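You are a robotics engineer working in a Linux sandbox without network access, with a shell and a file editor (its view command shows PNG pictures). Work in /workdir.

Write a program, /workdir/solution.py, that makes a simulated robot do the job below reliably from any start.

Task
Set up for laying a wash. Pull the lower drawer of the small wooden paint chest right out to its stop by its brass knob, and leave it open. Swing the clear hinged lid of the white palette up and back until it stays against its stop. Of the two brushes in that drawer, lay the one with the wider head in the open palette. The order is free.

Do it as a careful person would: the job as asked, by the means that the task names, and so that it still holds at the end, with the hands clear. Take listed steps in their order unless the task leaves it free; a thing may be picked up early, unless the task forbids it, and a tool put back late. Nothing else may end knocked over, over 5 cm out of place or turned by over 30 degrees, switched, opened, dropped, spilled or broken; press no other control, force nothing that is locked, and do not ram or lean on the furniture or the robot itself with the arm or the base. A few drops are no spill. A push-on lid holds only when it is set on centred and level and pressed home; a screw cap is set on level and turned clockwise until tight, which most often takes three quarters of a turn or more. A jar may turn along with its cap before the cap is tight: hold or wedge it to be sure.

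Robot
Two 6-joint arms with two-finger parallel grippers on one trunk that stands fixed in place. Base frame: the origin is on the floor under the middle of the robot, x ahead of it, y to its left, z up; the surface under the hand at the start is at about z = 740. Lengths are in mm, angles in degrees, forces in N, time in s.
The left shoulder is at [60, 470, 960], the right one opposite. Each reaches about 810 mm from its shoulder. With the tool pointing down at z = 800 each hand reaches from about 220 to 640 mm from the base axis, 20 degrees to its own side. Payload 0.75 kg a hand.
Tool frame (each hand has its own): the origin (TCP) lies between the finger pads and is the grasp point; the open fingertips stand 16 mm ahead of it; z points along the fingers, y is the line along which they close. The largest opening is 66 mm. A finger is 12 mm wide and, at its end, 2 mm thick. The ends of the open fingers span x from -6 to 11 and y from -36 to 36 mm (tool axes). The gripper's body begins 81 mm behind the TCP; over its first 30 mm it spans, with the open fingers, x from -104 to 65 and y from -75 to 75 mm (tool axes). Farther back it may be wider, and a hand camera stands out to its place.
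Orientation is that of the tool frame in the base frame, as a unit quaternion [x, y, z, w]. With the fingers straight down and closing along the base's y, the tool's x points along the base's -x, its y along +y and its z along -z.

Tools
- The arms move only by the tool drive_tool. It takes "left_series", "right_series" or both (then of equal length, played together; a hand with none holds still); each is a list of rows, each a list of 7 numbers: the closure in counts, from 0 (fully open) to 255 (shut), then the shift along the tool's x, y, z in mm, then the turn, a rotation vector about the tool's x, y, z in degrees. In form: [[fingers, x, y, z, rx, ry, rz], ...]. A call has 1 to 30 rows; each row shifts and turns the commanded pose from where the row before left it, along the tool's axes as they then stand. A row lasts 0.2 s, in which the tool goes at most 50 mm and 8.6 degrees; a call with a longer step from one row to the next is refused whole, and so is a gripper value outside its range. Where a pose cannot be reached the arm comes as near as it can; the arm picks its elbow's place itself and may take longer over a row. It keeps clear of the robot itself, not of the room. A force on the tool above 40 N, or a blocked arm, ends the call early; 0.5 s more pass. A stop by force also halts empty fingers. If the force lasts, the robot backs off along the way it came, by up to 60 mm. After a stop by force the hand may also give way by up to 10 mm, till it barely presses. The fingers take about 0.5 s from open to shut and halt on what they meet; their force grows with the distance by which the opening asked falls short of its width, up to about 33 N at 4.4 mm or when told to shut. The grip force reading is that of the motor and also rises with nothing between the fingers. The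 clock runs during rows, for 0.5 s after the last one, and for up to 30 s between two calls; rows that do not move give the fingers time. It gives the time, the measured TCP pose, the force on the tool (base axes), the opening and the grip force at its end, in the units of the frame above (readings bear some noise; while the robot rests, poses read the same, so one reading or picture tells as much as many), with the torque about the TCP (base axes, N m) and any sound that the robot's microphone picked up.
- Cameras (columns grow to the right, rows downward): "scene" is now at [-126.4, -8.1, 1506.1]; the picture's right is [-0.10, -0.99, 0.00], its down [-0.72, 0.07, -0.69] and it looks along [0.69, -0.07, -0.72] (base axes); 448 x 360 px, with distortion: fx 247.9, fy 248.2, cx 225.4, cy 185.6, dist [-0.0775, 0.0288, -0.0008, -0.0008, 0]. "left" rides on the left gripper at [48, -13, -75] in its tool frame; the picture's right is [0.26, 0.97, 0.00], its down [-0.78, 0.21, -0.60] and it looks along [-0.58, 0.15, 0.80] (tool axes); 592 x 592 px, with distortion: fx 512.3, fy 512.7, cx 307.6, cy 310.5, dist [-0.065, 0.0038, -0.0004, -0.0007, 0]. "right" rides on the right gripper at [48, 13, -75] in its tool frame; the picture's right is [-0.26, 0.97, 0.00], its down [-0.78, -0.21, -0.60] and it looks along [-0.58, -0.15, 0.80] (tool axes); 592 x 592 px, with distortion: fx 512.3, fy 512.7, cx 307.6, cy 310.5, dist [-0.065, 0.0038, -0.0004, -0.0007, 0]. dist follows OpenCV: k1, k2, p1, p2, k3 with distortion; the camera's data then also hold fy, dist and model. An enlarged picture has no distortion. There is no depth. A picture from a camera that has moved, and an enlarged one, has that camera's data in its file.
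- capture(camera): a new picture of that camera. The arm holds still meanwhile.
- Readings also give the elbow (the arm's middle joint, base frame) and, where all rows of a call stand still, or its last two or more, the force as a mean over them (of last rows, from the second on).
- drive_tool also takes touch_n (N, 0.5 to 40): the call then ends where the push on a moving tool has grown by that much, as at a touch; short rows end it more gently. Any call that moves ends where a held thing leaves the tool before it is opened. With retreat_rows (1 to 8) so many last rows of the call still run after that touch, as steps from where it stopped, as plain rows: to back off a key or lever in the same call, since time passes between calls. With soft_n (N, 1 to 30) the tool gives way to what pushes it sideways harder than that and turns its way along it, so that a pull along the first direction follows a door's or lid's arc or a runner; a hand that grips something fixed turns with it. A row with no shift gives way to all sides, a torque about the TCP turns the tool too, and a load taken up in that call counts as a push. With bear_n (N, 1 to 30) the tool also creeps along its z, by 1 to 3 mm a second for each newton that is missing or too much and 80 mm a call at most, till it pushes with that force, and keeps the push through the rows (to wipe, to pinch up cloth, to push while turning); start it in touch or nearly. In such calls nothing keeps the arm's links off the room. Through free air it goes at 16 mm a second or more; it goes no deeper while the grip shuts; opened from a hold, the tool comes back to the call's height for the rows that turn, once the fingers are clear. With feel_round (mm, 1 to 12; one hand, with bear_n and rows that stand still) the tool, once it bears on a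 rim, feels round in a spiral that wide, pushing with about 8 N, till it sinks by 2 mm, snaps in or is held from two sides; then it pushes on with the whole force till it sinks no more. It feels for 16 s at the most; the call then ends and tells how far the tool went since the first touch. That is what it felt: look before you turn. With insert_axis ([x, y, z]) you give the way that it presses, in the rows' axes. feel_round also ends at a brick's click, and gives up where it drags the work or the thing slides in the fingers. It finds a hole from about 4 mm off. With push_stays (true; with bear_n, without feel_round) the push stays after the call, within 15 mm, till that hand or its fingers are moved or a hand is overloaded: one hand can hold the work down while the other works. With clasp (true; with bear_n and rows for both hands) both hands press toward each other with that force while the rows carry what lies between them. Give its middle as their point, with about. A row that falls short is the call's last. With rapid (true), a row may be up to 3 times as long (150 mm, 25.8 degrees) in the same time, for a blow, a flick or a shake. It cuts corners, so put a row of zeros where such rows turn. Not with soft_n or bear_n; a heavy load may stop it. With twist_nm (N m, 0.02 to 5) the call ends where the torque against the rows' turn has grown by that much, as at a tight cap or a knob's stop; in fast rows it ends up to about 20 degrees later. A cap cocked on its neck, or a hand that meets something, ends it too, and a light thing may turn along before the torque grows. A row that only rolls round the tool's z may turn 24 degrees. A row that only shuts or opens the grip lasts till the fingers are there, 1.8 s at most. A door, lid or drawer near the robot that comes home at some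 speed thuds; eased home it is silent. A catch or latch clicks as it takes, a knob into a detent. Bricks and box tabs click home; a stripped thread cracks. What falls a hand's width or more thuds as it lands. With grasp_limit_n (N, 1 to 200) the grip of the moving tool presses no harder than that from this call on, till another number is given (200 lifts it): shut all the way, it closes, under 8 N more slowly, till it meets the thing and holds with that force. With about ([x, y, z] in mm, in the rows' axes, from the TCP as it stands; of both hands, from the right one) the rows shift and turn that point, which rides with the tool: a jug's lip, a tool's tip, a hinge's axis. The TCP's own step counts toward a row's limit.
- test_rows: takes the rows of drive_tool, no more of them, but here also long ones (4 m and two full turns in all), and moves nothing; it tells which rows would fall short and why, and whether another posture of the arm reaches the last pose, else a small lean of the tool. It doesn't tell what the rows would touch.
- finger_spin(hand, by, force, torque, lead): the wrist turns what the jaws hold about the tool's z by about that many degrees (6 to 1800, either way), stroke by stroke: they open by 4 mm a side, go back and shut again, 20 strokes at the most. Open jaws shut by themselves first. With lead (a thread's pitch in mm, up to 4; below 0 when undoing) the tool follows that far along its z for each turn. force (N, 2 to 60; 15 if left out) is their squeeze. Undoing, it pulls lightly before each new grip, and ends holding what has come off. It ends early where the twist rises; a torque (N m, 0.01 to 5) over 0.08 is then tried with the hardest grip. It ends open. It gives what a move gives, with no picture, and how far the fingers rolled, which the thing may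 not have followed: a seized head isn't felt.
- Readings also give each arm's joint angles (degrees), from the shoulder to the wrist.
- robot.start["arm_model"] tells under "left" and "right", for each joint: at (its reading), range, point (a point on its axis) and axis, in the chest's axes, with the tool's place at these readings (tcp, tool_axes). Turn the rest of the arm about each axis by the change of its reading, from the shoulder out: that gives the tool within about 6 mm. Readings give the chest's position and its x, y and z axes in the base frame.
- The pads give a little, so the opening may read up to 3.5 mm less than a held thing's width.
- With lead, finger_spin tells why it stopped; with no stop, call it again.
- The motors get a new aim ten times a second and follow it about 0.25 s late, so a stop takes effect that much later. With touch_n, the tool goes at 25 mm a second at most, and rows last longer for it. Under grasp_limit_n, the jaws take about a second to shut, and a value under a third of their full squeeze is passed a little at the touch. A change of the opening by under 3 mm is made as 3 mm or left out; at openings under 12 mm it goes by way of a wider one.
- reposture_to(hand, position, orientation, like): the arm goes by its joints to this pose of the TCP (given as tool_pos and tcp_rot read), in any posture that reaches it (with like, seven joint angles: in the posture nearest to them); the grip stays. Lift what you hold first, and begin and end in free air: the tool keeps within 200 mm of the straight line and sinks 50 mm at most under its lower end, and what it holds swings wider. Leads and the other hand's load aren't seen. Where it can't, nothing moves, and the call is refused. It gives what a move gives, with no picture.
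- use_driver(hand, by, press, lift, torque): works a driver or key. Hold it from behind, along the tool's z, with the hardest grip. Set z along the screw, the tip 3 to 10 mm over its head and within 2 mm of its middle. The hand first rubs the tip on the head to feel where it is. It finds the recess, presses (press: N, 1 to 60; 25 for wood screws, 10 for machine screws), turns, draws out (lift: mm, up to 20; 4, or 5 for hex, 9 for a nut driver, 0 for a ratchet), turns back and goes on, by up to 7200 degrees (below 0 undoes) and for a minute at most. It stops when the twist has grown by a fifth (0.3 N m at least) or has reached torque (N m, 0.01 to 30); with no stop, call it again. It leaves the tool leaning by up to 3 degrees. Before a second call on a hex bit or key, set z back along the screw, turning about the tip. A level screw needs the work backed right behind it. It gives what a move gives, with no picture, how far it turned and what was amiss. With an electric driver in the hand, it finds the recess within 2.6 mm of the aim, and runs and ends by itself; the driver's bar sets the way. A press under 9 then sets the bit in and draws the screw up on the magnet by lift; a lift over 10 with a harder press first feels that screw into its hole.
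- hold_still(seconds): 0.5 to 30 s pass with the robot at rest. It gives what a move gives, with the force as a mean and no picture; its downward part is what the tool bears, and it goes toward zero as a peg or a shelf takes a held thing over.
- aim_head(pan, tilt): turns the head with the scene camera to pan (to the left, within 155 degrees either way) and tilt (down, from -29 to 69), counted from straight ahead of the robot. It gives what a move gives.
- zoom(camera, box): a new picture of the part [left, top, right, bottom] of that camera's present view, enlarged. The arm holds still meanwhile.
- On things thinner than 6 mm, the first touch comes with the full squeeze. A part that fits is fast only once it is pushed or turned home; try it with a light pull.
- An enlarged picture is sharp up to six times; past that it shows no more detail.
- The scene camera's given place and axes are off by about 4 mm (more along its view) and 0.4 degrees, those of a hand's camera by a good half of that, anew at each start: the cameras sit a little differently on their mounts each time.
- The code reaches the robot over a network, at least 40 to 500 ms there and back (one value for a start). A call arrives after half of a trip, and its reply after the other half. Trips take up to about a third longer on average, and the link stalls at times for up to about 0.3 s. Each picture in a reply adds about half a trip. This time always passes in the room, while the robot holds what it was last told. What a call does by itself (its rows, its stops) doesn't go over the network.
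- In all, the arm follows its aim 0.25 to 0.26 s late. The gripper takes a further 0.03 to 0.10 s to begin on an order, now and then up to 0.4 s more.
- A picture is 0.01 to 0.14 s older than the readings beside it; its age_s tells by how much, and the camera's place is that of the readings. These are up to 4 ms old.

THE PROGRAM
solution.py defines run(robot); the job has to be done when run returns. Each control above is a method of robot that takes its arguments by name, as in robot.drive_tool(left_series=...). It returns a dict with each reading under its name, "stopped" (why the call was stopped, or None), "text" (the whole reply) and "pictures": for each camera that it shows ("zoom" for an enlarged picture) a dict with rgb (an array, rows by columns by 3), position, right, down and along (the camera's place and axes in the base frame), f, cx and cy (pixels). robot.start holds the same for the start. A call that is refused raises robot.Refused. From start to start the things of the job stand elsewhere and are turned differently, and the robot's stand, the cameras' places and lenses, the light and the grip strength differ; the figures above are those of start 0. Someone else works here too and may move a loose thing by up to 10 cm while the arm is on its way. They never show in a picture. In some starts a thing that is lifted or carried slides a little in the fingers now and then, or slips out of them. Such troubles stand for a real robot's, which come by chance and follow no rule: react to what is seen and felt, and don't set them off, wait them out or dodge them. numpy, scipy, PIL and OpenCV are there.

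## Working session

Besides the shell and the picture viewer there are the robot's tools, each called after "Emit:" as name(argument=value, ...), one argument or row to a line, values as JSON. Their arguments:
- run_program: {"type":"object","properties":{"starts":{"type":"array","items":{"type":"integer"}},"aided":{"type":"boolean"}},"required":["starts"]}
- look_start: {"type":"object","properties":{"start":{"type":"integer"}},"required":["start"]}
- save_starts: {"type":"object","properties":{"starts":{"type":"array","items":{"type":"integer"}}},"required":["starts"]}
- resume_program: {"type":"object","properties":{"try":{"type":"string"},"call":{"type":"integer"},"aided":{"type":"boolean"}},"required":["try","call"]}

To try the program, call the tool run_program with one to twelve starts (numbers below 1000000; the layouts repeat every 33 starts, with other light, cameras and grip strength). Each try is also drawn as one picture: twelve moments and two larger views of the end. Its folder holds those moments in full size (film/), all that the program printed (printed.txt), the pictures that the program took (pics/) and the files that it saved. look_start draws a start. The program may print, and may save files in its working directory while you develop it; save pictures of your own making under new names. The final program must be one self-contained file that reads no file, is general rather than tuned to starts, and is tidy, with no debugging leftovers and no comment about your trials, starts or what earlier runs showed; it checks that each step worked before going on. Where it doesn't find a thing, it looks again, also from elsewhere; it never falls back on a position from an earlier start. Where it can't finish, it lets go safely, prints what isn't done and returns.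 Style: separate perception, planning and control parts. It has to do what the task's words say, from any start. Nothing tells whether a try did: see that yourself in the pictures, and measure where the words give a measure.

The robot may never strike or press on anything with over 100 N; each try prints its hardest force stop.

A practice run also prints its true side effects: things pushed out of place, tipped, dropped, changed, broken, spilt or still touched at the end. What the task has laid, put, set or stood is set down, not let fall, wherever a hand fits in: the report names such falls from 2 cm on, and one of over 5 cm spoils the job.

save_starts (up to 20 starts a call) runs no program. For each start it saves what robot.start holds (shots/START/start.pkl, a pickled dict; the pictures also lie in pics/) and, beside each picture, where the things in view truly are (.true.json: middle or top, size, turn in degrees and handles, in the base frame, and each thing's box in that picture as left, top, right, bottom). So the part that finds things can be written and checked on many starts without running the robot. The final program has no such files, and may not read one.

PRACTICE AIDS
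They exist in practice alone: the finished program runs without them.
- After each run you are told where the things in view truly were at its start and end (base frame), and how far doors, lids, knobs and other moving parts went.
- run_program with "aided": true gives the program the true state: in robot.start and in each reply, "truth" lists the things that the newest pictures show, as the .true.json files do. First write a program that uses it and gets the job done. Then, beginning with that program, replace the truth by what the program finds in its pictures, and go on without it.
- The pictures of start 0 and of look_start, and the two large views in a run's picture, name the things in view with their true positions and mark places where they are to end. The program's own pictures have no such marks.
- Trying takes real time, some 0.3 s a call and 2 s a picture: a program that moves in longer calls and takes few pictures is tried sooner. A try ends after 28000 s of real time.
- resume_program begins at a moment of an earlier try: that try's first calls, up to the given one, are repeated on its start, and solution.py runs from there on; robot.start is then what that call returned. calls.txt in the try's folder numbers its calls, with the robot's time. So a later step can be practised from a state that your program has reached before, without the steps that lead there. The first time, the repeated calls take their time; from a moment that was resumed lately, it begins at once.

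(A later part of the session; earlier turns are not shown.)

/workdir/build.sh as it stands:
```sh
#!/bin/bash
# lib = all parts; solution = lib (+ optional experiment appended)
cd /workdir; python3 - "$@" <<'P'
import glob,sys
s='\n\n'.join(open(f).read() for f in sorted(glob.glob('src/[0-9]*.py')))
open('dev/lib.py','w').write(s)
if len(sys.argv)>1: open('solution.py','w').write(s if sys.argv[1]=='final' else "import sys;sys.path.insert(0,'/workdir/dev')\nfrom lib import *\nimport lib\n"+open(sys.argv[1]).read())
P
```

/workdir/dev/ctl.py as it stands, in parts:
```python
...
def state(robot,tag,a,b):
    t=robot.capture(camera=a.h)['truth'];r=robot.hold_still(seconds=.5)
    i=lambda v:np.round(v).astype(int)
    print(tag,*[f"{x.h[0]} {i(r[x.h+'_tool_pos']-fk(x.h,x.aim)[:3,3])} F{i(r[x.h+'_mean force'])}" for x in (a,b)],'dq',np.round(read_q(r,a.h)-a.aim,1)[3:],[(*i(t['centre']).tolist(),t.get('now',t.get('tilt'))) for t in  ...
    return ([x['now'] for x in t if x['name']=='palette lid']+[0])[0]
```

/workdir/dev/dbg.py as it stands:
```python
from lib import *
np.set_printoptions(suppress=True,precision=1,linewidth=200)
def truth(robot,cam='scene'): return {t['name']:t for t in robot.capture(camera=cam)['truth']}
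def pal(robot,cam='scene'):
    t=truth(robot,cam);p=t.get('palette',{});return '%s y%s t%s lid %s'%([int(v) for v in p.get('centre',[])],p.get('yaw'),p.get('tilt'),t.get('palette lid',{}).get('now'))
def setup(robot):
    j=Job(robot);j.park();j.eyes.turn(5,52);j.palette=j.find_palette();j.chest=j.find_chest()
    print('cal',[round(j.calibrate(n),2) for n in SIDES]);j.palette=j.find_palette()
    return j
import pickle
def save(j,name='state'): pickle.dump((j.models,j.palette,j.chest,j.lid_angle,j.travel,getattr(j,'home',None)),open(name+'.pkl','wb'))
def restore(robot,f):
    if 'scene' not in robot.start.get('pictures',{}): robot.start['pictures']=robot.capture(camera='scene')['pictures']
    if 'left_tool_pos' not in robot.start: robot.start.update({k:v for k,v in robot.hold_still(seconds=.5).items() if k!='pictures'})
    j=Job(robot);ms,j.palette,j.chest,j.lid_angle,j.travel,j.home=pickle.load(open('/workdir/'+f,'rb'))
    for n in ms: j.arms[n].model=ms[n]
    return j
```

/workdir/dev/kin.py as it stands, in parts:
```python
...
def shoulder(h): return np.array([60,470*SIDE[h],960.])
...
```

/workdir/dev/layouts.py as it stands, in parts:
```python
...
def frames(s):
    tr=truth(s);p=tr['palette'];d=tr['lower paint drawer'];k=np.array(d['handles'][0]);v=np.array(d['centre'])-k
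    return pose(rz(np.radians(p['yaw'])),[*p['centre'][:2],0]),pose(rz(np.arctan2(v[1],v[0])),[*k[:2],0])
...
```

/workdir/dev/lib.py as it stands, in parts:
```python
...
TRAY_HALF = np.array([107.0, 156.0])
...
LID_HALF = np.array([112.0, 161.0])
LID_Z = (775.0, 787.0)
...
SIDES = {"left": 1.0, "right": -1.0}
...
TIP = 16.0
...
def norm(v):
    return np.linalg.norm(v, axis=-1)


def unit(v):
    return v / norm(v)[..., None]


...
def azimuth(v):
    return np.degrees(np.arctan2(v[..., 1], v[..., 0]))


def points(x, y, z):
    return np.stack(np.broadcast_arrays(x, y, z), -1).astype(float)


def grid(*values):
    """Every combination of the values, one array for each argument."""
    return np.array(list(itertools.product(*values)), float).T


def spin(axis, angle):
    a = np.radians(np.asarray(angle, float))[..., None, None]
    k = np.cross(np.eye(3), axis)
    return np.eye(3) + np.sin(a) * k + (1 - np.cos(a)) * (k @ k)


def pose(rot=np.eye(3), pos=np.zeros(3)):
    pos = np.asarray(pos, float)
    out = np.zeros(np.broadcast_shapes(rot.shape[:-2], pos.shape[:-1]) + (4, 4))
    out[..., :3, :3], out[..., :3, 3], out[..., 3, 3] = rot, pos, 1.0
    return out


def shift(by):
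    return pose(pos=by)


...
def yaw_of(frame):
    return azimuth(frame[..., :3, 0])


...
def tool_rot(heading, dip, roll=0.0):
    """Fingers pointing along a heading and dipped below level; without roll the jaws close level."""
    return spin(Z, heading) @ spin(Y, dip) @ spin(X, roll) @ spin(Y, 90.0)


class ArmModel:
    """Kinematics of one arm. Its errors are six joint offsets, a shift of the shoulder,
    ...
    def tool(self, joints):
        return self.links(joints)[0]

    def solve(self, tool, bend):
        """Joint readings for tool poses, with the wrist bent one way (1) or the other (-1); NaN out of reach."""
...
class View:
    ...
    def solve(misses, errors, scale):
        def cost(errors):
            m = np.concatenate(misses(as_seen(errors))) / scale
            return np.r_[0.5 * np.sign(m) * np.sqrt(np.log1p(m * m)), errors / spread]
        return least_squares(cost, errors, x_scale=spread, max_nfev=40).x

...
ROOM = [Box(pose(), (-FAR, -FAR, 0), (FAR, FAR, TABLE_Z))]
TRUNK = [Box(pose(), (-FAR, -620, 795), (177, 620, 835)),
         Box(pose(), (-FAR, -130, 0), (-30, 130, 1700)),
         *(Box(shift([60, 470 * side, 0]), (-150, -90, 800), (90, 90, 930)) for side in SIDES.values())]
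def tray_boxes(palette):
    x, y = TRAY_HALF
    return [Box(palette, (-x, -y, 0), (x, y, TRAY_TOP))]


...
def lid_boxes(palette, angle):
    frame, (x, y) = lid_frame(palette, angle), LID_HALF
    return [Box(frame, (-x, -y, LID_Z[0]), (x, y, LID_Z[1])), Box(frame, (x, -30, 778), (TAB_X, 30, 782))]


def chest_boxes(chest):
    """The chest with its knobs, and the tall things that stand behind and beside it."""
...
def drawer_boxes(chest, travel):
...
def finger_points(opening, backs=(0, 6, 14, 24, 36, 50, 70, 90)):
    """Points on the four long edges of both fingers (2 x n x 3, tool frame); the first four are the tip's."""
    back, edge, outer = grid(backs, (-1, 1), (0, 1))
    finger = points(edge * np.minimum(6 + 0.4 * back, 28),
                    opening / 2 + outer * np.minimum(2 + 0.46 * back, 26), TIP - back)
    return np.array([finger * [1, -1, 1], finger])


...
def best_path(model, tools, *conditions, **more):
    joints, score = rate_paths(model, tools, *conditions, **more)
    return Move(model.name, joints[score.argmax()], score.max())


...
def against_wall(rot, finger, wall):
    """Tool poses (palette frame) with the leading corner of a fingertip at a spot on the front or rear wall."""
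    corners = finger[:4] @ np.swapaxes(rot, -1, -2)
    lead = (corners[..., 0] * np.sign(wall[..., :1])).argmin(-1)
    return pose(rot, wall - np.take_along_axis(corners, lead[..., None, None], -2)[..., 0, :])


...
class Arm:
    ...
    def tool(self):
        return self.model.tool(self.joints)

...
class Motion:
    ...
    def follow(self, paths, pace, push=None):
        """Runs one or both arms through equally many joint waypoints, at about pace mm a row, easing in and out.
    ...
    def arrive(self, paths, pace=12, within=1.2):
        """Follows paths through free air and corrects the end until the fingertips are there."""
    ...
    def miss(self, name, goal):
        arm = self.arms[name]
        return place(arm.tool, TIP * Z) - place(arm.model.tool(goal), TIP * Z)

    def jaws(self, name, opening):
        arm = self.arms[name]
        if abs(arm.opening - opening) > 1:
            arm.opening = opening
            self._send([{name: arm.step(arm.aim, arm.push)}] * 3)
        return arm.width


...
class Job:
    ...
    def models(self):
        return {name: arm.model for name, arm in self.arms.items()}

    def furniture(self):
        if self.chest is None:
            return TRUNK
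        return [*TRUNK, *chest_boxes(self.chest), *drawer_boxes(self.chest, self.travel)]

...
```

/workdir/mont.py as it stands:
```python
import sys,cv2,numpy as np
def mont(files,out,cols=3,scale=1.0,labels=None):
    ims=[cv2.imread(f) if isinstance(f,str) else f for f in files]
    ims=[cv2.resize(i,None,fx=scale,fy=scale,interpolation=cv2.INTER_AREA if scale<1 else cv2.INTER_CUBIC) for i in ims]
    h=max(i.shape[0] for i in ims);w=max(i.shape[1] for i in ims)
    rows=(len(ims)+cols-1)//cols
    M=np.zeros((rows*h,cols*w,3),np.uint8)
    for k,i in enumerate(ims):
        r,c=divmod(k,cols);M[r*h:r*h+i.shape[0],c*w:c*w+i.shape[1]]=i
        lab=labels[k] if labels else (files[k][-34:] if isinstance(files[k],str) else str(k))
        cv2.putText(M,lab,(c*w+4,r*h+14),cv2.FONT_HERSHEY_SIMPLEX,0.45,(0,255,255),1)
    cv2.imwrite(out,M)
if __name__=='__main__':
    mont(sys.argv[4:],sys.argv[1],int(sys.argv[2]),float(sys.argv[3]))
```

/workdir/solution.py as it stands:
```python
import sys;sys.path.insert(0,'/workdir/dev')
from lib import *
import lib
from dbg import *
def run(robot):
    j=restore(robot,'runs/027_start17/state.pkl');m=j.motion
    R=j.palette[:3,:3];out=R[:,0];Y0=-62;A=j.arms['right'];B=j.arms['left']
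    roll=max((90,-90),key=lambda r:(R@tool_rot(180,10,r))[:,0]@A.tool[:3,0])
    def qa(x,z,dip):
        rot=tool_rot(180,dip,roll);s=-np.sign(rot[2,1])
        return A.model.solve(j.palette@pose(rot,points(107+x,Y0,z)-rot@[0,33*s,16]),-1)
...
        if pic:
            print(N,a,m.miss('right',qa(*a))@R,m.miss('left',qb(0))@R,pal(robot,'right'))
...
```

Emit:
run_program(
  starts=[16,17,24,26,3,49],
  aided=true,
)

```text
start 16: the program ran to its end; ended at 341 s after 104 calls; force stops 0; side effects: palette is still touched; palette lid is still touched; lower drawer was not taken as far as it goes; picture: runs/033_start16/film.png
truly, at the start (base frame, mm): lower paint drawer middle [784.0, -241.0, 769.0], slid to 0.0 (shut 0.0, open 155.0); palette lid middle [403.0, 29.0, 784.0], turned to -0.0 degrees (shut 0.0, open 109.0); palette middle [404.0, 32.0, 756.0], turned -110.0 degrees
truly, at the end (base frame, mm): lower paint drawer middle [784.0, -241.0, 769.0], slid to 0.0 (shut 0.0, open 155.0); palette lid middle [411.0, 27.0, 793.0], turned to 0.1 degrees (shut 0.0, open 109.0); palette middle [411.0, 28.0, 765.0], turned -107.0 degrees; sponge middle [780.0, 370.0, 756.0]; upper paint drawer middle [784.0, -241.0, 835.0], slid to 0.0 (shut 0.0, open 155.0)
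truly, parts that move: lower paint drawer slides from 0 (shut) to 155 (open) mm: 0 at the start, 0 to 0 on the way, 0 at the end; palette lid turns from 0 (shut) to 109 (open) degrees: -0 at the start, -0 to 0.1 on the way, 0.1 at the end; upper paint drawer slides from 0 (shut) to 155 (open) mm: 0 at the start, 0 to 0 on the way, 0 at the end
cal [np.float64(0.87), np.float64(0.92)]
right 1 22 22
fast raise 8 (0, 766, 0) [-2.8 -0.7 -1.6] [16, 13] [404, 32, 756] y-110.0 t0 lid -0.0
  later (0, 766, 0) [-2.8 -0.7 -1.6] [16, 13] [404, 32, 756] y-110.0 t0 lid 0.0
fast raise 16 (0, 766, 0) [-3.7  1.2  0.7] [20, 16] [404, 32, 756] y-110.0 t0 lid 0.0
  later (0, 766, 0) [-3.7  1.2  0.7] [20, 16] [405, 32, 757] y-109.0 t0 lid 0.0
pressed (0, 762, 0) [-3.   2.   5.5] [24, 22] [405, 31, 756] y-109.0 t0 lid 0.0
twist (0, 762, 31) [-3.   2.3  7.2] [29, 21] [411, 28, 765] y-107.0 t5 lid 0.1
  later (0, 762, 31) [-3.   2.3  7.2] [29, 21] [411, 28, 765] y-107.0 t5 lid 0.1

start 17: the program ran to its end; ended at 322 s after 104 calls; force stops 0; side effects: palette is still touched; palette lid is still touched; lower drawer was not taken as far as it goes; picture: runs/033_start17/film.png
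truly, at the start (base frame, mm): lower paint drawer middle [784.0, -341.0, 769.0], slid to 0.0 (shut 0.0, open 155.0); palette lid middle [380.0, 41.0, 784.0], turned to -0.0 degrees (shut 0.0, open 109.0); palette middle [380.0, 44.0, 756.0], turned -93.0 degrees
truly, at the end (base frame, mm): lower paint drawer middle [784.0, -341.0, 769.0], slid to 0.0 (shut 0.0, open 155.0); palette lid middle [377.0, 44.0, 793.0], turned to 0.0 degrees (shut 0.0, open 109.0); palette middle [377.0, 44.0, 765.0], turned -95.0 degrees; sponge middle [780.0, 270.0, 756.0]
truly, parts that move: lower paint drawer slides from 0 (shut) to 155 (open) mm: 0 at the start, 0 to 0 on the way, 0 at the end; palette lid turns from 0 (shut) to 109 (open) degrees: -0 at the start, -0 to -0 on the way, 0 at the end; upper paint drawer slides from 0 (shut) to 155 (open) mm: 0 at the start, 0 to 0 on the way, 0 at the end
cal [np.float64(0.95), np.float64(0.93)]
right -1 23 22
fast raise 8 (0, 766, 0) [-2.8 -2.6 -7. ] [17, 10] [380, 45, 756] y-93.0 t0 lid -0.0
  later (0, 766, 0) [-2.8 -2.6 -7. ] [17, 10] [380, 45, 756] y-93.0 t0 lid -0.0
fast raise 16 (0, 766, 0) [-2.3 -5.1 -7.6] [21, 18] [380, 44, 756] y-93.0 t0 lid -0.0
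  later (0, 766, 0) [-2.3 -5.1 -7.6] [21, 18] [380, 44, 756] y-93.0 t0 lid -0.0
pressed (0, 762, 0) [-2.3  0.3  4.9] [29, 20] [380, 45, 756] y-94.0 t0 lid -0.0
twist (0, 762, 31) [-2.6  4.8  6.1] [17, 22] [378, 44, 766] y-95.0 t5 lid 0.0
  later (0, 762, 31) [-2.6  4.8  6.1] [17, 22] [377, 44, 765] y-95.0 t5 lid 0.0

start 24: the program ran to its end; ended at 332 s after 109 calls; force stops 0; side effects: palette is still touched; palette lid is still touched; lower drawer was not taken as far as it goes; picture: runs/033_start24/film.png
truly, at the start (base frame, mm): lower paint drawer middle [784.0, -241.0, 769.0], slid to 0.0 (shut 0.0, open 155.0); palette lid middle [406.0, 148.0, 784.0], turned to -0.0 degrees (shut 0.0, open 109.0); palette middle [407.0, 151.0, 756.0], turned -106.0 degrees
truly, at the end (base frame, mm): lower paint drawer middle [784.0, -241.0, 769.0], slid to 0.0 (shut 0.0, open 155.0); palette lid middle [419.0, 147.0, 795.0], turned to 0.1 degrees (shut 0.0, open 109.0); palette middle [419.0, 147.0, 767.0], turned -102.0 degrees; sponge middle [780.0, 370.0, 756.0]; pencil middle [690.0, 640.0, 744.0], turned -172.0 degrees
truly, parts that move: lower paint drawer slides from 0 (shut) to 155 (open) mm: 0 at the start, 0 to 0 on the way, 0 at the end; palette lid turns from 0 (shut) to 109 (open) degrees: -0 at the start, -0 to 0.1 on the way, 0.1 at the end; upper paint drawer slides from 0 (shut) to 155 (open) mm: 0 at the start, 0 to 0 on the way, 0 at the end
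cal [np.float64(0.93), np.float64(0.94)]
right 1 22 21
fast raise 8 (0, 766, 0) [-1.1  0.2 -0.3] [19, 17] [407, 151, 756] y-106.0 t0 lid 0.0
  later (0, 766, 0) [-1.1  0.2 -0.3] [19, 17] [407, 150, 757] y-106.0 t0 lid 0.0
fast raise 16 (0, 766, 0) [-1.7  3.5  0.2] [20, 21] [409, 150, 757] y-105.0 t0 lid 0.0
  later (0, 766, 0) [-1.7  3.5  0.2] [20, 21] [410, 149, 757] y-105.0 t0 lid 0.0
pressed (0, 762, 0) [-2.1  2.8  2.7] [29, 21] [411, 149, 756] y-104.0 t0 lid -0.0
twist (0, 762, 31) [-2.5  5.   7.3] [35, 21] [418, 147, 767] y-102.0 t5 lid 0.1
  later (0, 762, 31) [-2.5  5.   7.3] [35, 21] [419, 147, 767] y-102.0 t5 lid 0.1

start 26: the program ran to its end; ended at 316 s after 102 calls; force stops 0; side effects: palette is still touched; palette lid is still touched; lower drawer was not taken as far as it goes; picture: runs/033_start26/film.png
truly, at the start (base frame, mm): lower paint drawer middle [784.0, -241.0, 769.0], slid to 0.0 (shut 0.0, open 155.0); palette lid middle [391.0, -38.0, 784.0], turned to -0.0 degrees (shut 0.0, open 109.0); palette middle [391.0, -35.0, 756.0], turned -90.0 degrees
truly, at the end (base frame, mm): lower paint drawer middle [784.0, -241.0, 769.0], slid to 0.0 (shut 0.0, open 155.0); palette lid middle [461.0, -40.0, 785.0], turned to 0.0 degrees (shut 0.0, open 109.0); palette middle [461.0, -37.0, 757.0], turned -91.0 degrees; upper paint drawer middle [784.0, -241.0, 835.0], slid to 0.0 (shut 0.0, open 155.0)
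truly, parts that move: lower paint drawer slides from 0 (shut) to 155 (open) mm: 0 at the start, 0 to 0 on the way, 0 at the end; palette lid turns from 0 (shut) to 109 (open) degrees: -0 at the start, -0 to -0 on the way, 0 at the end; upper paint drawer slides from 0 (shut) to 155 (open) mm: 0 at the start, 0 to 0 on the way, 0 at the end; bucket handle turns from -36 (shut) to 100 (open) degrees: -36 at the start, -36 to -36 on the way, -36 at the end
cal [np.float64(0.96), np.float64(0.94)]
right -1 23 23
fast raise 8 (0, 766, 0) [ 1.   1.8 -4.4] [19, 16] [458, -37, 756] y-89.0 t0 lid -0.0
  later (0, 766, 0) [ 1.   1.8 -4.4] [19, 16] [458, -37, 756] y-89.0 t0 lid -0.0
fast raise 16 (0, 766, 0) [ 0.7 -0.2 -3. ] [23, 25] [459, -38, 756] y-90.0 t0 lid -0.0
  later (0, 766, 0) [ 0.7 -0.2 -3. ] [23, 25] [460, -38, 756] y-90.0 t0 lid -0.0
pressed (0, 762, 0) [-0.1 -0.7 -0.2] [27, 28] [461, -38, 756] y-90.0 t0 lid -0.0
twist (0, 762, 31) [-0.6  6.3  7.6] [18, 23] [461, -37, 757] y-91.0 t0 lid 0.0
  later (0, 762, 31) [-0.6  6.3  7.6] [18, 23] [461, -37, 757] y-91.0 t0 lid 0.0

start 3: the program ran to its end; ended at 326 s after 106 calls; force stops 0; side effects: palette is still touched; palette lid is still touched; lower drawer was not taken as far as it goes; picture: runs/033_start3/film.png
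truly, at the start (base frame, mm): lower paint drawer middle [734.0, -241.0, 769.0], slid to 0.0 (shut 0.0, open 155.0); palette lid middle [391.0, 177.0, 784.0], turned to -0.0 degrees (shut 0.0, open 109.0); palette middle [392.0, 180.0, 756.0], turned -113.0 degrees
truly, at the end (base frame, mm): lower paint drawer middle [734.0, -241.0, 769.0], slid to 0.0 (shut 0.0, open 155.0); palette lid middle [399.0, 178.0, 795.0], turned to 0.0 degrees (shut 0.0, open 109.0); palette middle [399.0, 178.0, 767.0], turned -110.0 degrees; sponge middle [730.0, 370.0, 756.0]; pencil middle [640.0, 640.0, 744.0], turned -172.0 degrees; paint rag middle [907.0, 183.0, 742.0], its own corners [[1002.0, 304.0, 741.0], [786.0, 272.0, 741.0], [816.0, 61.0, 741.0], [1025.0, 86.0, 741.0]], 99% lying open
truly, parts that move: lower paint drawer slides from 0 (shut) to 155 (open) mm: 0 at the start, 0 to 0 on the way, 0 at the end; palette lid turns from 0 (shut) to 109 (open) degrees: -0 at the start, -0 to -0 on the way, 0 at the end; upper paint drawer slides from 0 (shut) to 155 (open) mm: 0 at the start, 0 to 0 on the way, 0 at the end
cal [np.float64(0.77), np.float64(0.9)]
right 1 22 22
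fast raise 8 (0, 766, 0) [-0.8  0.6 -2.7] [17, 18] [392, 180, 756] y-113.0 t0 lid -0.0
  later (0, 766, 0) [-0.8  0.6 -2.7] [17, 18] [392, 180, 757] y-113.0 t0 lid 0.0
fast raise 16 (0, 766, 0) [-1.7  0.5 -3.5] [16, 28] [393, 180, 756] y-113.0 t0 lid -0.0
  later (0, 766, 0) [-1.7  0.5 -3.5] [16, 28] [393, 180, 756] y-113.0 t0 lid -0.0
pressed (0, 762, 0) [-2.   2.5  5.6] [33, 30] [395, 180, 756] y-112.0 t0 lid 0.0
twist (0, 762, 31) [-2.8  1.7  8.6] [34, 21] [399, 177, 768] y-110.0 t6 lid 0.0
  later (0, 762, 31) [-2.8  1.7  8.6] [34, 21] [399, 178, 767] y-110.0 t6 lid 0.0

start 49: the program ran to its end; ended at 353 s after 106 calls; force stops 0; side effects: palette is still touched; palette lid is still touched; lower drawer was not taken as far as it goes; picture: runs/033_start49/film.png
truly, at the start (base frame, mm): lower paint drawer middle [785.0, -240.0, 769.0], slid to 0.0 (shut 0.0, open 155.0); palette lid middle [403.0, 29.0, 784.0], turned to -0.0 degrees (shut 0.0, open 109.0); palette middle [404.0, 32.0, 756.0], turned -110.0 degrees
truly, at the end (base frame, mm): lower paint drawer middle [785.0, -240.0, 769.0], slid to 0.0 (shut 0.0, open 155.0); palette lid middle [410.0, 28.0, 793.0], turned to 0.0 degrees (shut 0.0, open 109.0); palette middle [410.0, 29.0, 765.0], turned -107.0 degrees; sponge middle [780.0, 370.0, 756.0]; upper paint drawer middle [785.0, -240.0, 835.0], slid to 0.0 (shut 0.0, open 155.0)
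truly, parts that move: lower paint drawer slides from 0 (shut) to 155 (open) mm: 0 at the start, 0 to 0 on the way, 0 at the end; palette lid turns from 0 (shut) to 109 (open) degrees: -0 at the start, -0 to -0 on the way, 0 at the end; upper paint drawer slides from 0 (shut) to 155 (open) mm: 0 at the start, 0 to 0 on the way, 0 at the end; bucket handle turns from -36 (shut) to 100 (open) degrees: -36 at the start, -36 to -36 on the way, -36 at the end
cal [np.float64(0.87), np.float64(0.88)]
right 1 22 22
fast raise 8 (0, 766, 0) [-1.2  3.3 -1.7] [15, 7] [404, 32, 756] y-110.0 t0 lid -0.0
  later (0, 766, 0) [-1.2  3.3 -1.7] [15, 7] [404, 32, 756] y-110.0 t0 lid -0.0
fast raise 16 (0, 766, 0) [-2.2  2.   0.4] [17, 17] [404, 33, 756] y-110.0 t0 lid 0.0
  later (0, 766, 0) [-2.2  2.   0.4] [17, 17] [405, 32, 757] y-109.0 t0 lid 0.0
pressed (0, 762, 0) [-2.1  2.9  4.5] [26, 18] [405, 32, 756] y-109.0 t0 lid 0.0
twist (0, 762, 31) [-2.   2.4  6.5] [26, 17] [410, 29, 765] y-107.0 t5 lid 0.0
  later (0, 762, 31) [-2.   2.4  6.5] [26, 17] [410, 29, 765] y-107.0 t5 lid 0.0
```

```bash
cd /workdir
cat > dev/e_pad.py <<'E'
from dbg import *
def run(robot):
    j=restore(robot,'runs/027_start17/state.pkl');m=j.motion
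    R=j.palette[:3,:3];out=R[:,0];Y0=-62;A=j.arms['right'];B=j.arms['left']
    roll=max((90,-90),key=lambda r:(R@tool_rot(180,10,r))[:,0]@A.tool[:3,0])
    def qa(x,z,dip):
        rot=tool_rot(180,dip,roll);s=-np.sign(rot[2,1])
        return A.model.solve(j.palette@pose(rot,points(107+x,Y0,z)-rot@[0,33*s,16]),-1)
    qb=lambda x:B.model.solve(j.palette@against_wall(tool_rot(0,32),finger_points(0)[1],points(-107-x,Y0,757)),np.sign(B.joints[4]))
    def go(a,N,up=0,pic=True):
        m.follow({'right':qa(*a),'left':qb(0)},4,{'right':-out*N+Z*up,'left':out*N})
        if pic:
            print(N,a,m.miss('right',qa(*a))@R,m.miss('left',qb(0))@R,pal(robot,'right'))
            robot.zoom(camera='right',box=[390,85,590,285])
    for d in (30,42,52,58):
        print(qa(0,752,d))
        m.arrive({'right':qa(14,753,d),'left':qb(8)})
        go((0,753,d),3,0,False);go((0,753,d),10);go((0,761,d),10,2);go((0,753,d),0,0,False)
E
./build.sh dev/e_pad.py
```

```text
(no output)
```

Emit:
resume_program(
  try="runs/029_start17",
  call=74,
  aided=true,
)

```text
start 17: the program ran to its end; ended at 344 s after 45 calls; force stops 0; side effects: palette is still touched; lower drawer was not taken as far as it goes; picture: runs/034_start17/film.png
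truly, at the start (base frame, mm): lower paint drawer middle [784.0, -341.0, 769.0], slid to 0.0 (shut 0.0, open 155.0); palette lid middle [380.0, 41.0, 784.0], turned to -0.0 degrees (shut 0.0, open 109.0); palette middle [380.0, 44.0, 756.0], turned -93.0 degrees
truly, at the end (base frame, mm): lower paint drawer middle [784.0, -341.0, 769.0], slid to 0.0 (shut 0.0, open 155.0); palette lid middle [383.0, 44.0, 784.0], turned to -0.0 degrees (shut 0.0, open 109.0); palette middle [383.0, 47.0, 756.0], turned -93.0 degrees
truly, parts that move: lower paint drawer slides from 0 (shut) to 155 (open) mm: 0 at the start, 0 to 0 on the way, 0 at the end; palette lid turns from 0 (shut) to 109 (open) degrees: -0 at the start, -0 to -0 on the way, -0 at the end
[ 43.1  35.5 122.  -51.2 -45.6 -67.5]
10 (0, 753, 30) [-1.2  2.6  3.5] [0.5 0.3 0.1] [380, 44, 756] y-93.0 t0 lid -0.0
10 (0, 761, 30) [-1.4 -0.5 -1.3] [ 0.6  1.1 -0. ] [380, 44, 756] y-93.0 t0 lid -0.0
[ 46.5  31.9 117.6 -67.  -30.2 -48.6]
10 (0, 753, 42) [-1.7  0.1  5.1] [-0.6 -0.2 -0.3] [380, 45, 756] y-93.0 t0 lid -0.0
10 (0, 761, 42) [-1.4 -1.   0.8] [-0.2  0.3 -0.2] [380, 45, 756] y-93.0 t0 lid -0.0
[ 49.4  31.1 111.9 -97.4 -22.3 -16.1]
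10 (0, 753, 52) [-2.3  1.2  5.9] [-0.6 -1.1 -0.5] [381, 46, 756] y-93.0 t0 lid -0.0
10 (0, 761, 52) [-1.3 -1.4 -0.2] [ 0.4 -1.  -0. ] [379, 45, 757] y-93.0 t0 lid -0.0
[  51.1   31.6  107.8 -121.8  -22.3    9.2]
10 (0, 753, 58) [-3.2  0.9  4.6] [-1.3  0.9 -2.3] [382, 47, 756] y-93.0 t0 lid -0.0
10 (0, 761, 58) [-1.8 -0.4 -3.3] [-0.2  1.  -1.7] [381, 45, 757] y-93.0 t0 lid -0.0
```

```bash
cd /workdir && python3 mont.py v/m.png 4 0.55 $(ls runs/034_start17/pics/*zoom.png)
```

```text
(no output)
```

View /workdir/v/m.png

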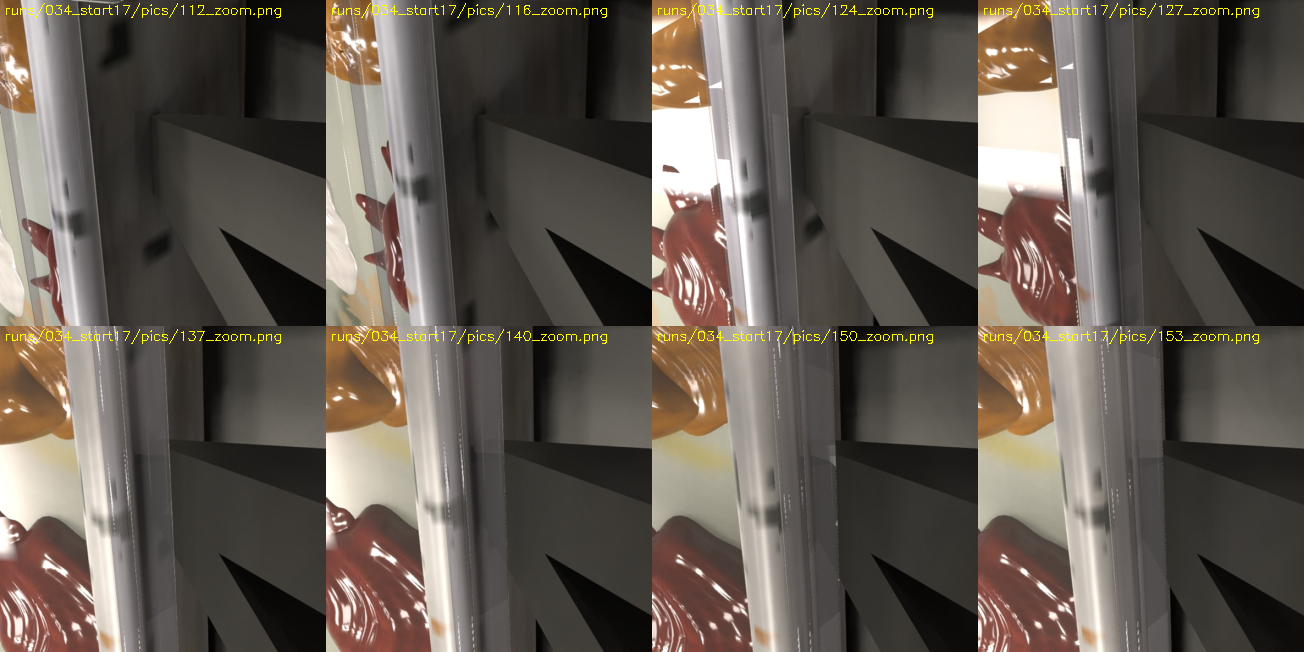

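```bash
cd /workdir && python3 - <<'E'
s=open('dev/e_pad.py').read()
s=s[:s.index("    for d in (30")]+'''    for d,N in ((56,10),(56,4),(48,10),(42,10)):
        m.arrive({'right':qa(14,751,d),'left':qb(8)})
        go((0,751,d),3,0,False);go((0,751,d),N);go((0,765,d),N,3);go((0,775,d),N,3);go((0,751,d),N,0,False);go((0,751,d),0,0,False)
'''
open('dev/e_pad.py','w').write(s)
E
./build.sh dev/e_pad.py
```

```text
(no output)
```

Emit:
resume_program(
  try="runs/029_start17",
  call=74,
  aided=true,
)

```text
start 17: the program ran to its end; ended at 388 s after 65 calls; force stops 0; side effects: palette is still touched; lower drawer was not taken as far as it goes; picture: runs/035_start17/film.png
truly, at the start (base frame, mm): lower paint drawer middle [784.0, -341.0, 769.0], slid to 0.0 (shut 0.0, open 155.0); palette lid middle [380.0, 41.0, 784.0], turned to -0.0 degrees (shut 0.0, open 109.0); palette middle [380.0, 44.0, 756.0], turned -93.0 degrees
truly, at the end (base frame, mm): lower paint drawer middle [784.0, -341.0, 769.0], slid to 0.0 (shut 0.0, open 155.0); palette lid middle [417.0, 46.0, 784.0], turned to -0.0 degrees (shut 0.0, open 109.0); palette middle [417.0, 49.0, 756.0], turned -91.0 degrees
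truly, parts that move: lower paint drawer slides from 0 (shut) to 155 (open) mm: 0 at the start, 0 to 0 on the way, 0 at the end; palette lid turns from 0 (shut) to 109 (open) degrees: -0 at the start, -0 to -0 on the way, -0 at the end
10 (0, 751, 56) [-0.9  0.8  4.1] [-0.1 -0.5  0.2] [410, 51, 756] y-88.0 t0 lid -0.0
10 (0, 765, 56) [ 0.4 -1.7 -4.8] [ 2.  -0.4  0.6] [411, 46, 759] y-90.0 t1 lid -0.0
10 (0, 775, 56) [ 0.4 -1.4 -3.6] [ 2.1 -0.2  0.5] [411, 47, 765] y-90.0 t4 lid -0.0
4 (0, 751, 56) [-1.4  0.7  5.5] [-0.4  0.9 -0. ] [415, 48, 756] y-91.0 t0 lid -0.0
4 (0, 765, 56) [-1.5 -0.2 -1.6] [-0.1  1.1 -0. ] [414, 47, 757] y-91.0 t0 lid -0.0
4 (0, 775, 56) [-1.5  0.7 -1. ] [ 0.1  1.  -0.1] [415, 47, 762] y-91.0 t3 lid 0.0
10 (0, 751, 48) [-1.7  2.1  4.7] [-0.2  0.5 -0.4] [416, 49, 756] y-90.0 t0 lid -0.0
10 (0, 765, 48) [-0.8  0.  -1.5] [ 0.3  0.6 -0.3] [415, 48, 756] y-90.0 t0 lid -0.0
10 (0, 775, 48) [-0.6 -2.7 -1.6] [ 1.6 -0.3  0. ] [413, 46, 761] y-91.0 t2 lid 0.0
10 (0, 751, 42) [-1.4 -0.  -0.3] [-0.2  1.3  0.1] [415, 48, 756] y-90.0 t0 lid -0.0
10 (0, 765, 42) [-0.9 -2.2 -5.4] [ 0.6  1.1 -0.2] [415, 47, 756] y-91.0 t0 lid -0.0
10 (0, 775, 42) [-1.3 -1.7 -6.1] [ 0.6  1.2 -0.5] [415, 47, 759] y-91.0 t1 lid -0.0
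```

```bash
cd /workdir
cat dev/layouts.py; cat > dev/pryb.py <<'E'
from lib import *
CLASP_OPENING=50.
def corner_fork(corner,dips):
    """poses (k x 3): above, off, on; fingers' upper edges on both sides of a lid corner"""
    out=unit(np.array([*corner,0.]))
    dip,roll=grid(dips,(0,180))
    rot=tool_rot(azimuth(-out),dip,roll)
    edge=points(-16*np.cos(np.radians(roll)),0,TIP-25)
    spot=points(*(corner*LID_HALF),LID_Z[1]-3)-out*CLASP_OPENING/2
    on=pose(rot,spot)@shift(-edge)
    return shift(np.array([out*28+70*Z,out*14,0*Z]))@on[:,None],dip
def corner_pry(side,swap,dip,low=745,ups=np.linspace(9,27,5),cx=.36):
    corner=np.array([1,side]);held,lifted=(X,side*Y) if swap else (side*Y,X)
    across=cx*lifted-np.sqrt(1-cx*cx)*held
    ahead=-np.sqrt(1-cx*cx)*lifted-cx*held
    axis=np.cross(-held,Z)
    rot=spin(axis,ups)@tool_rot(azimuth(ahead),dip)
    s=np.sign(rot[0][:,1]@across)
    pad=np.array([0,-33*s,TIP]);lift=np.array([-6,33*s,TIP])
    reach=rot[0]@(lift-pad)@lifted+1
    spot=points(*(corner*TRAY_HALF),low+5)-lifted*reach
    on=pose(rot,spot)@shift(-pad)
    out=unit(held+lifted)
    return np.concatenate([shift(np.array([out*40+70*Z,out*20+2*Z]))@on[0],on])
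def plan_b(models,palette,boxes,swaps=(0,1)):
    work=[*tray_boxes(palette),*lid_boxes(palette,0)];opts=[]
    for side in (1,-1):
        diag=palette[:3,:3]@unit(points(*(np.array([1,side])*TRAY_HALF),0))
        front,rear=sorted(models.values(),key=lambda m:-m.shoulder@diag)
        fork,dip=corner_fork(np.array([-1,-side]),(72,80,90))
        b=best_path(rear,palette@fork,CLASP_OPENING,boxes,work+ROOM,(dip-72)*.1)
        for swap in swaps:
            dips=np.array([30,33,36,39,42.])
            a=best_path(front,palette@np.array([corner_pry(side,swap,d) for d in dips]),66,boxes,work+ROOM,(dips-30)*2.)
            opts.append((a.score+b.score-3*swap,a,b,diag,side,swap))
    return sorted(opts,key=lambda o:-o[0])
if __name__=='__main__':
    from layouts import frames
    ms={n:ArmModel(n) for n in SIDES}
    for s in range(33):
        p,c=frames(s)
        o=plan_b(ms,p,[*TRUNK,*chest_boxes(c),*drawer_boxes(c,0)])
        print(s,p[:2,3].round(),round(yaw_of(p)),[(x[1].name[0],x[4],x[5],'%.0f'%x[1].score,'%.0f'%x[2].score,'%.0f'%np.degrees(np.arcsin(-ms[x[1].name].tool(x[1].joints[2])[2,2]))) for x in o if x[1].score>-99])
E
cd dev && python3 pryb.py
```

```text
import json,glob,cv2
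from kin import *
def truth(s):
    tr={}
    for f in glob.glob('/workdir/shots/%d/pics/*.true.json'%s):
        j=json.load(open(f));j=j if isinstance(j,list) else j.get('things',j)
        tr.update({t['name']:t for t in j})
    return tr
def frames(s):
    tr=truth(s);p=tr['palette'];d=tr['lower paint drawer'];k=np.array(d['handles'][0]);v=np.array(d['centre'])-k
    return pose(rz(np.radians(p['yaw'])),[*p['centre'][:2],0]),pose(rz(np.arctan2(v[1],v[0])),[*k[:2],0])
if __name__=='__main__':
    ims=[]
    for s in range(35):
        im=np.full((230,280,3),255,np.uint8)
        if s<33:
            P,C=frames(s)
            def box(F,x0,x1,y0,y1,col):
                p=np.array([[x0,y0,0,1],[x1,y0,0,1],[x1,y1,0,1],[x0,y1,0,1]])@F.T
                cv2.polylines(im,[np.c_[140-p[:,1]/4,245-p[:,0]/4].round().astype(np.int32)],True,col)
            box(np.eye(4),0,176,-600,600,(0,0,0));box(P,-107,107,-156,156,(255,0,0));box(P,107,127,-30,30,(255,0,0));box(P,-222,-134,-161,161,(0,170,0))
            box(C,19,262,-195,195,(0,80,160));box(C,-136,19,-183,183,(0,0,255));box(C,-163,-136,-10,10,(0,0,255))
            cv2.putText(im,str(s),(5,20),0,.6,(0,0,0))
        ims.append(im)
    cv2.imwrite('v/a.png',np.vstack([np.hstack(ims[i:i+5]) for i in range(0,35,5)]))
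0 [447. -77.] 175 [('l', -1, 0, '-14', '23', '38'), ('l', -1, 1, '-13', '23', '35'), ('r', 1, 1, '-13', '-inf', '35')]
1 [419. 103.] -55 [('r', -1, 0, '-14', '23', '35'), ('r', -1, 1, '-13', '23', '35')]
2 [389. 111.] -172 [('r', 1, 1, '-13', '23', '35')]
3 [392. 180.] -113 []
4 [339.  19.] -178 []
5 [396. 215.] -65 [('r', -1, 0, '-14', '23', '35')]
6 [291. 366.] 107 [('l', -1, 0, '-15', '-inf', '35')]
7 [405. 181.] 90 []
8 [465. -11.] -174 [('r', 1, 0, '-13', '12', '35'), ('r', 1, 1, '-13', '12', '35'), ('l', -1, 1, '-12', '-inf', '35')]
9 [405.  29.] 107 [('l', -1, 0, '-15', '24', '35')]
10 [450.  -7.] -70 [('r', -1, 0, '-14', '-inf', '35'), ('r', -1, 1, '-12', '-inf', '35')]
11 [508. 201.] -87 [('r', -1, 0, '-20', '-inf', '35'), ('r', -1, 1, '-16', '-inf', '38')]
12 [397. 143.] -161 [('r', 1, 0, '-13', '23', '35'), ('r', 1, 1, '-14', '23', '35')]
13 [387. 103.] 32 [('l', 1, 0, '-15', '24', '35'), ('l', 1, 1, '-15', '24', '35')]
14 [414.  99.] 28 [('l', 1, 0, '-15', '24', '35'), ('l', 1, 1, '-15', '24', '35')]
15 [416. 220.] -128 [('r', 1, 0, '-15', '23', '35')]
16 [404.  32.] -110 [('r', 1, 0, '-15', '23', '35')]
17 [380.  44.] -93 []
18 [471.  76.] -173 [('r', 1, 0, '-13', '22', '35'), ('r', 1, 1, '-13', '22', '35'), ('l', -1, 1, '-13', '-inf', '35')]
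19 [458.  18.] 28 [('l', 1, 0, '-15', '23', '35'), ('l', 1, 1, '-15', '23', '35')]
20 [448. 180.] -2 []
21 [371. -26.] 12 [('l', 1, 1, '-15', '23', '35')]
22 [396.  18.] -141 [('r', 1, 0, '-14', '23', '35'), ('r', 1, 1, '-15', '23', '35')]
23 [414.  -7.] -11 [('r', -1, 1, '-15', '24', '35')]
24 [407. 151.] -106 []
25 [429.  17.] 27 [('l', 1, 0, '-15', '23', '35'), ('l', 1, 1, '-15', '23', '35')]
26 [391. -35.] -90 []
27 [403. 207.] -142 [('r', 1, 0, '-17', '23', '35'), ('r', 1, 1, '-15', '23', '35')]
28 [410. 170.] 174 [('l', -1, 1, '-14', '-inf', '35')]
29 [475. 156.] -65 [('r', -1, 0, '-14', '23', '35'), ('r', -1, 1, '-15', '23', '35')]
30 [408.  72.] 3 [('l', 1, 1, '-15', '24', '35')]
31 [555. 159.] -62 [('r', -1, 0, '-15', '-inf', '35'), ('r', -1, 1, '-19', '-inf', '35')]
32 [444. 138.] 83 [('l', 1, 0, '-14', '-inf', '35')]
```

```bash
cd /workdir && cat > dev/e_b.py <<'E'
from dbg import *
from pryb import *
def run(robot):
    j=setup(robot);save(j);m=j.motion
    R=j.palette[:3,:3]
    _,a,b,diag,side,swap=plan_b(j.models,j.palette,j.furniture())[0]
    print(a.name,side,swap,a.score,b.score)
    if a.score+b.score<-999: return
    for mv,w in ((b,CLASP_OPENING),(a,66)):
        j.go(mv.name,mv.joints[0]);m.jaws(mv.name,w)
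    def show(tag,i): print(tag,i,m.miss(a.name,a.joints[i])@R,m.miss(b.name,b.joints[2])@R,[int(norm(m.reply[x.name+'_contact_force'])) for x in (a,b)],pal(robot,a.name))
    def press(i,N): m.follow({a.name:a.joints[i],b.name:b.joints[2]},4,{a.name:-diag*N-Z*2,b.name:diag*N})
    for N in (8,13,18):
        m.arrive({a.name:a.joints[1],b.name:b.joints[1]})
        press(2,2);press(2,N);show(N,2)
        if N==8: robot.capture(camera=b.name)
        for i in (4,6):
            press(i,N);show(N,i)
        if truth(robot,a.name)['palette lid']['now']>1: break
        press(2,N);press(2,0)
E
./build.sh dev/e_b.py
```

```text
(no output)
```

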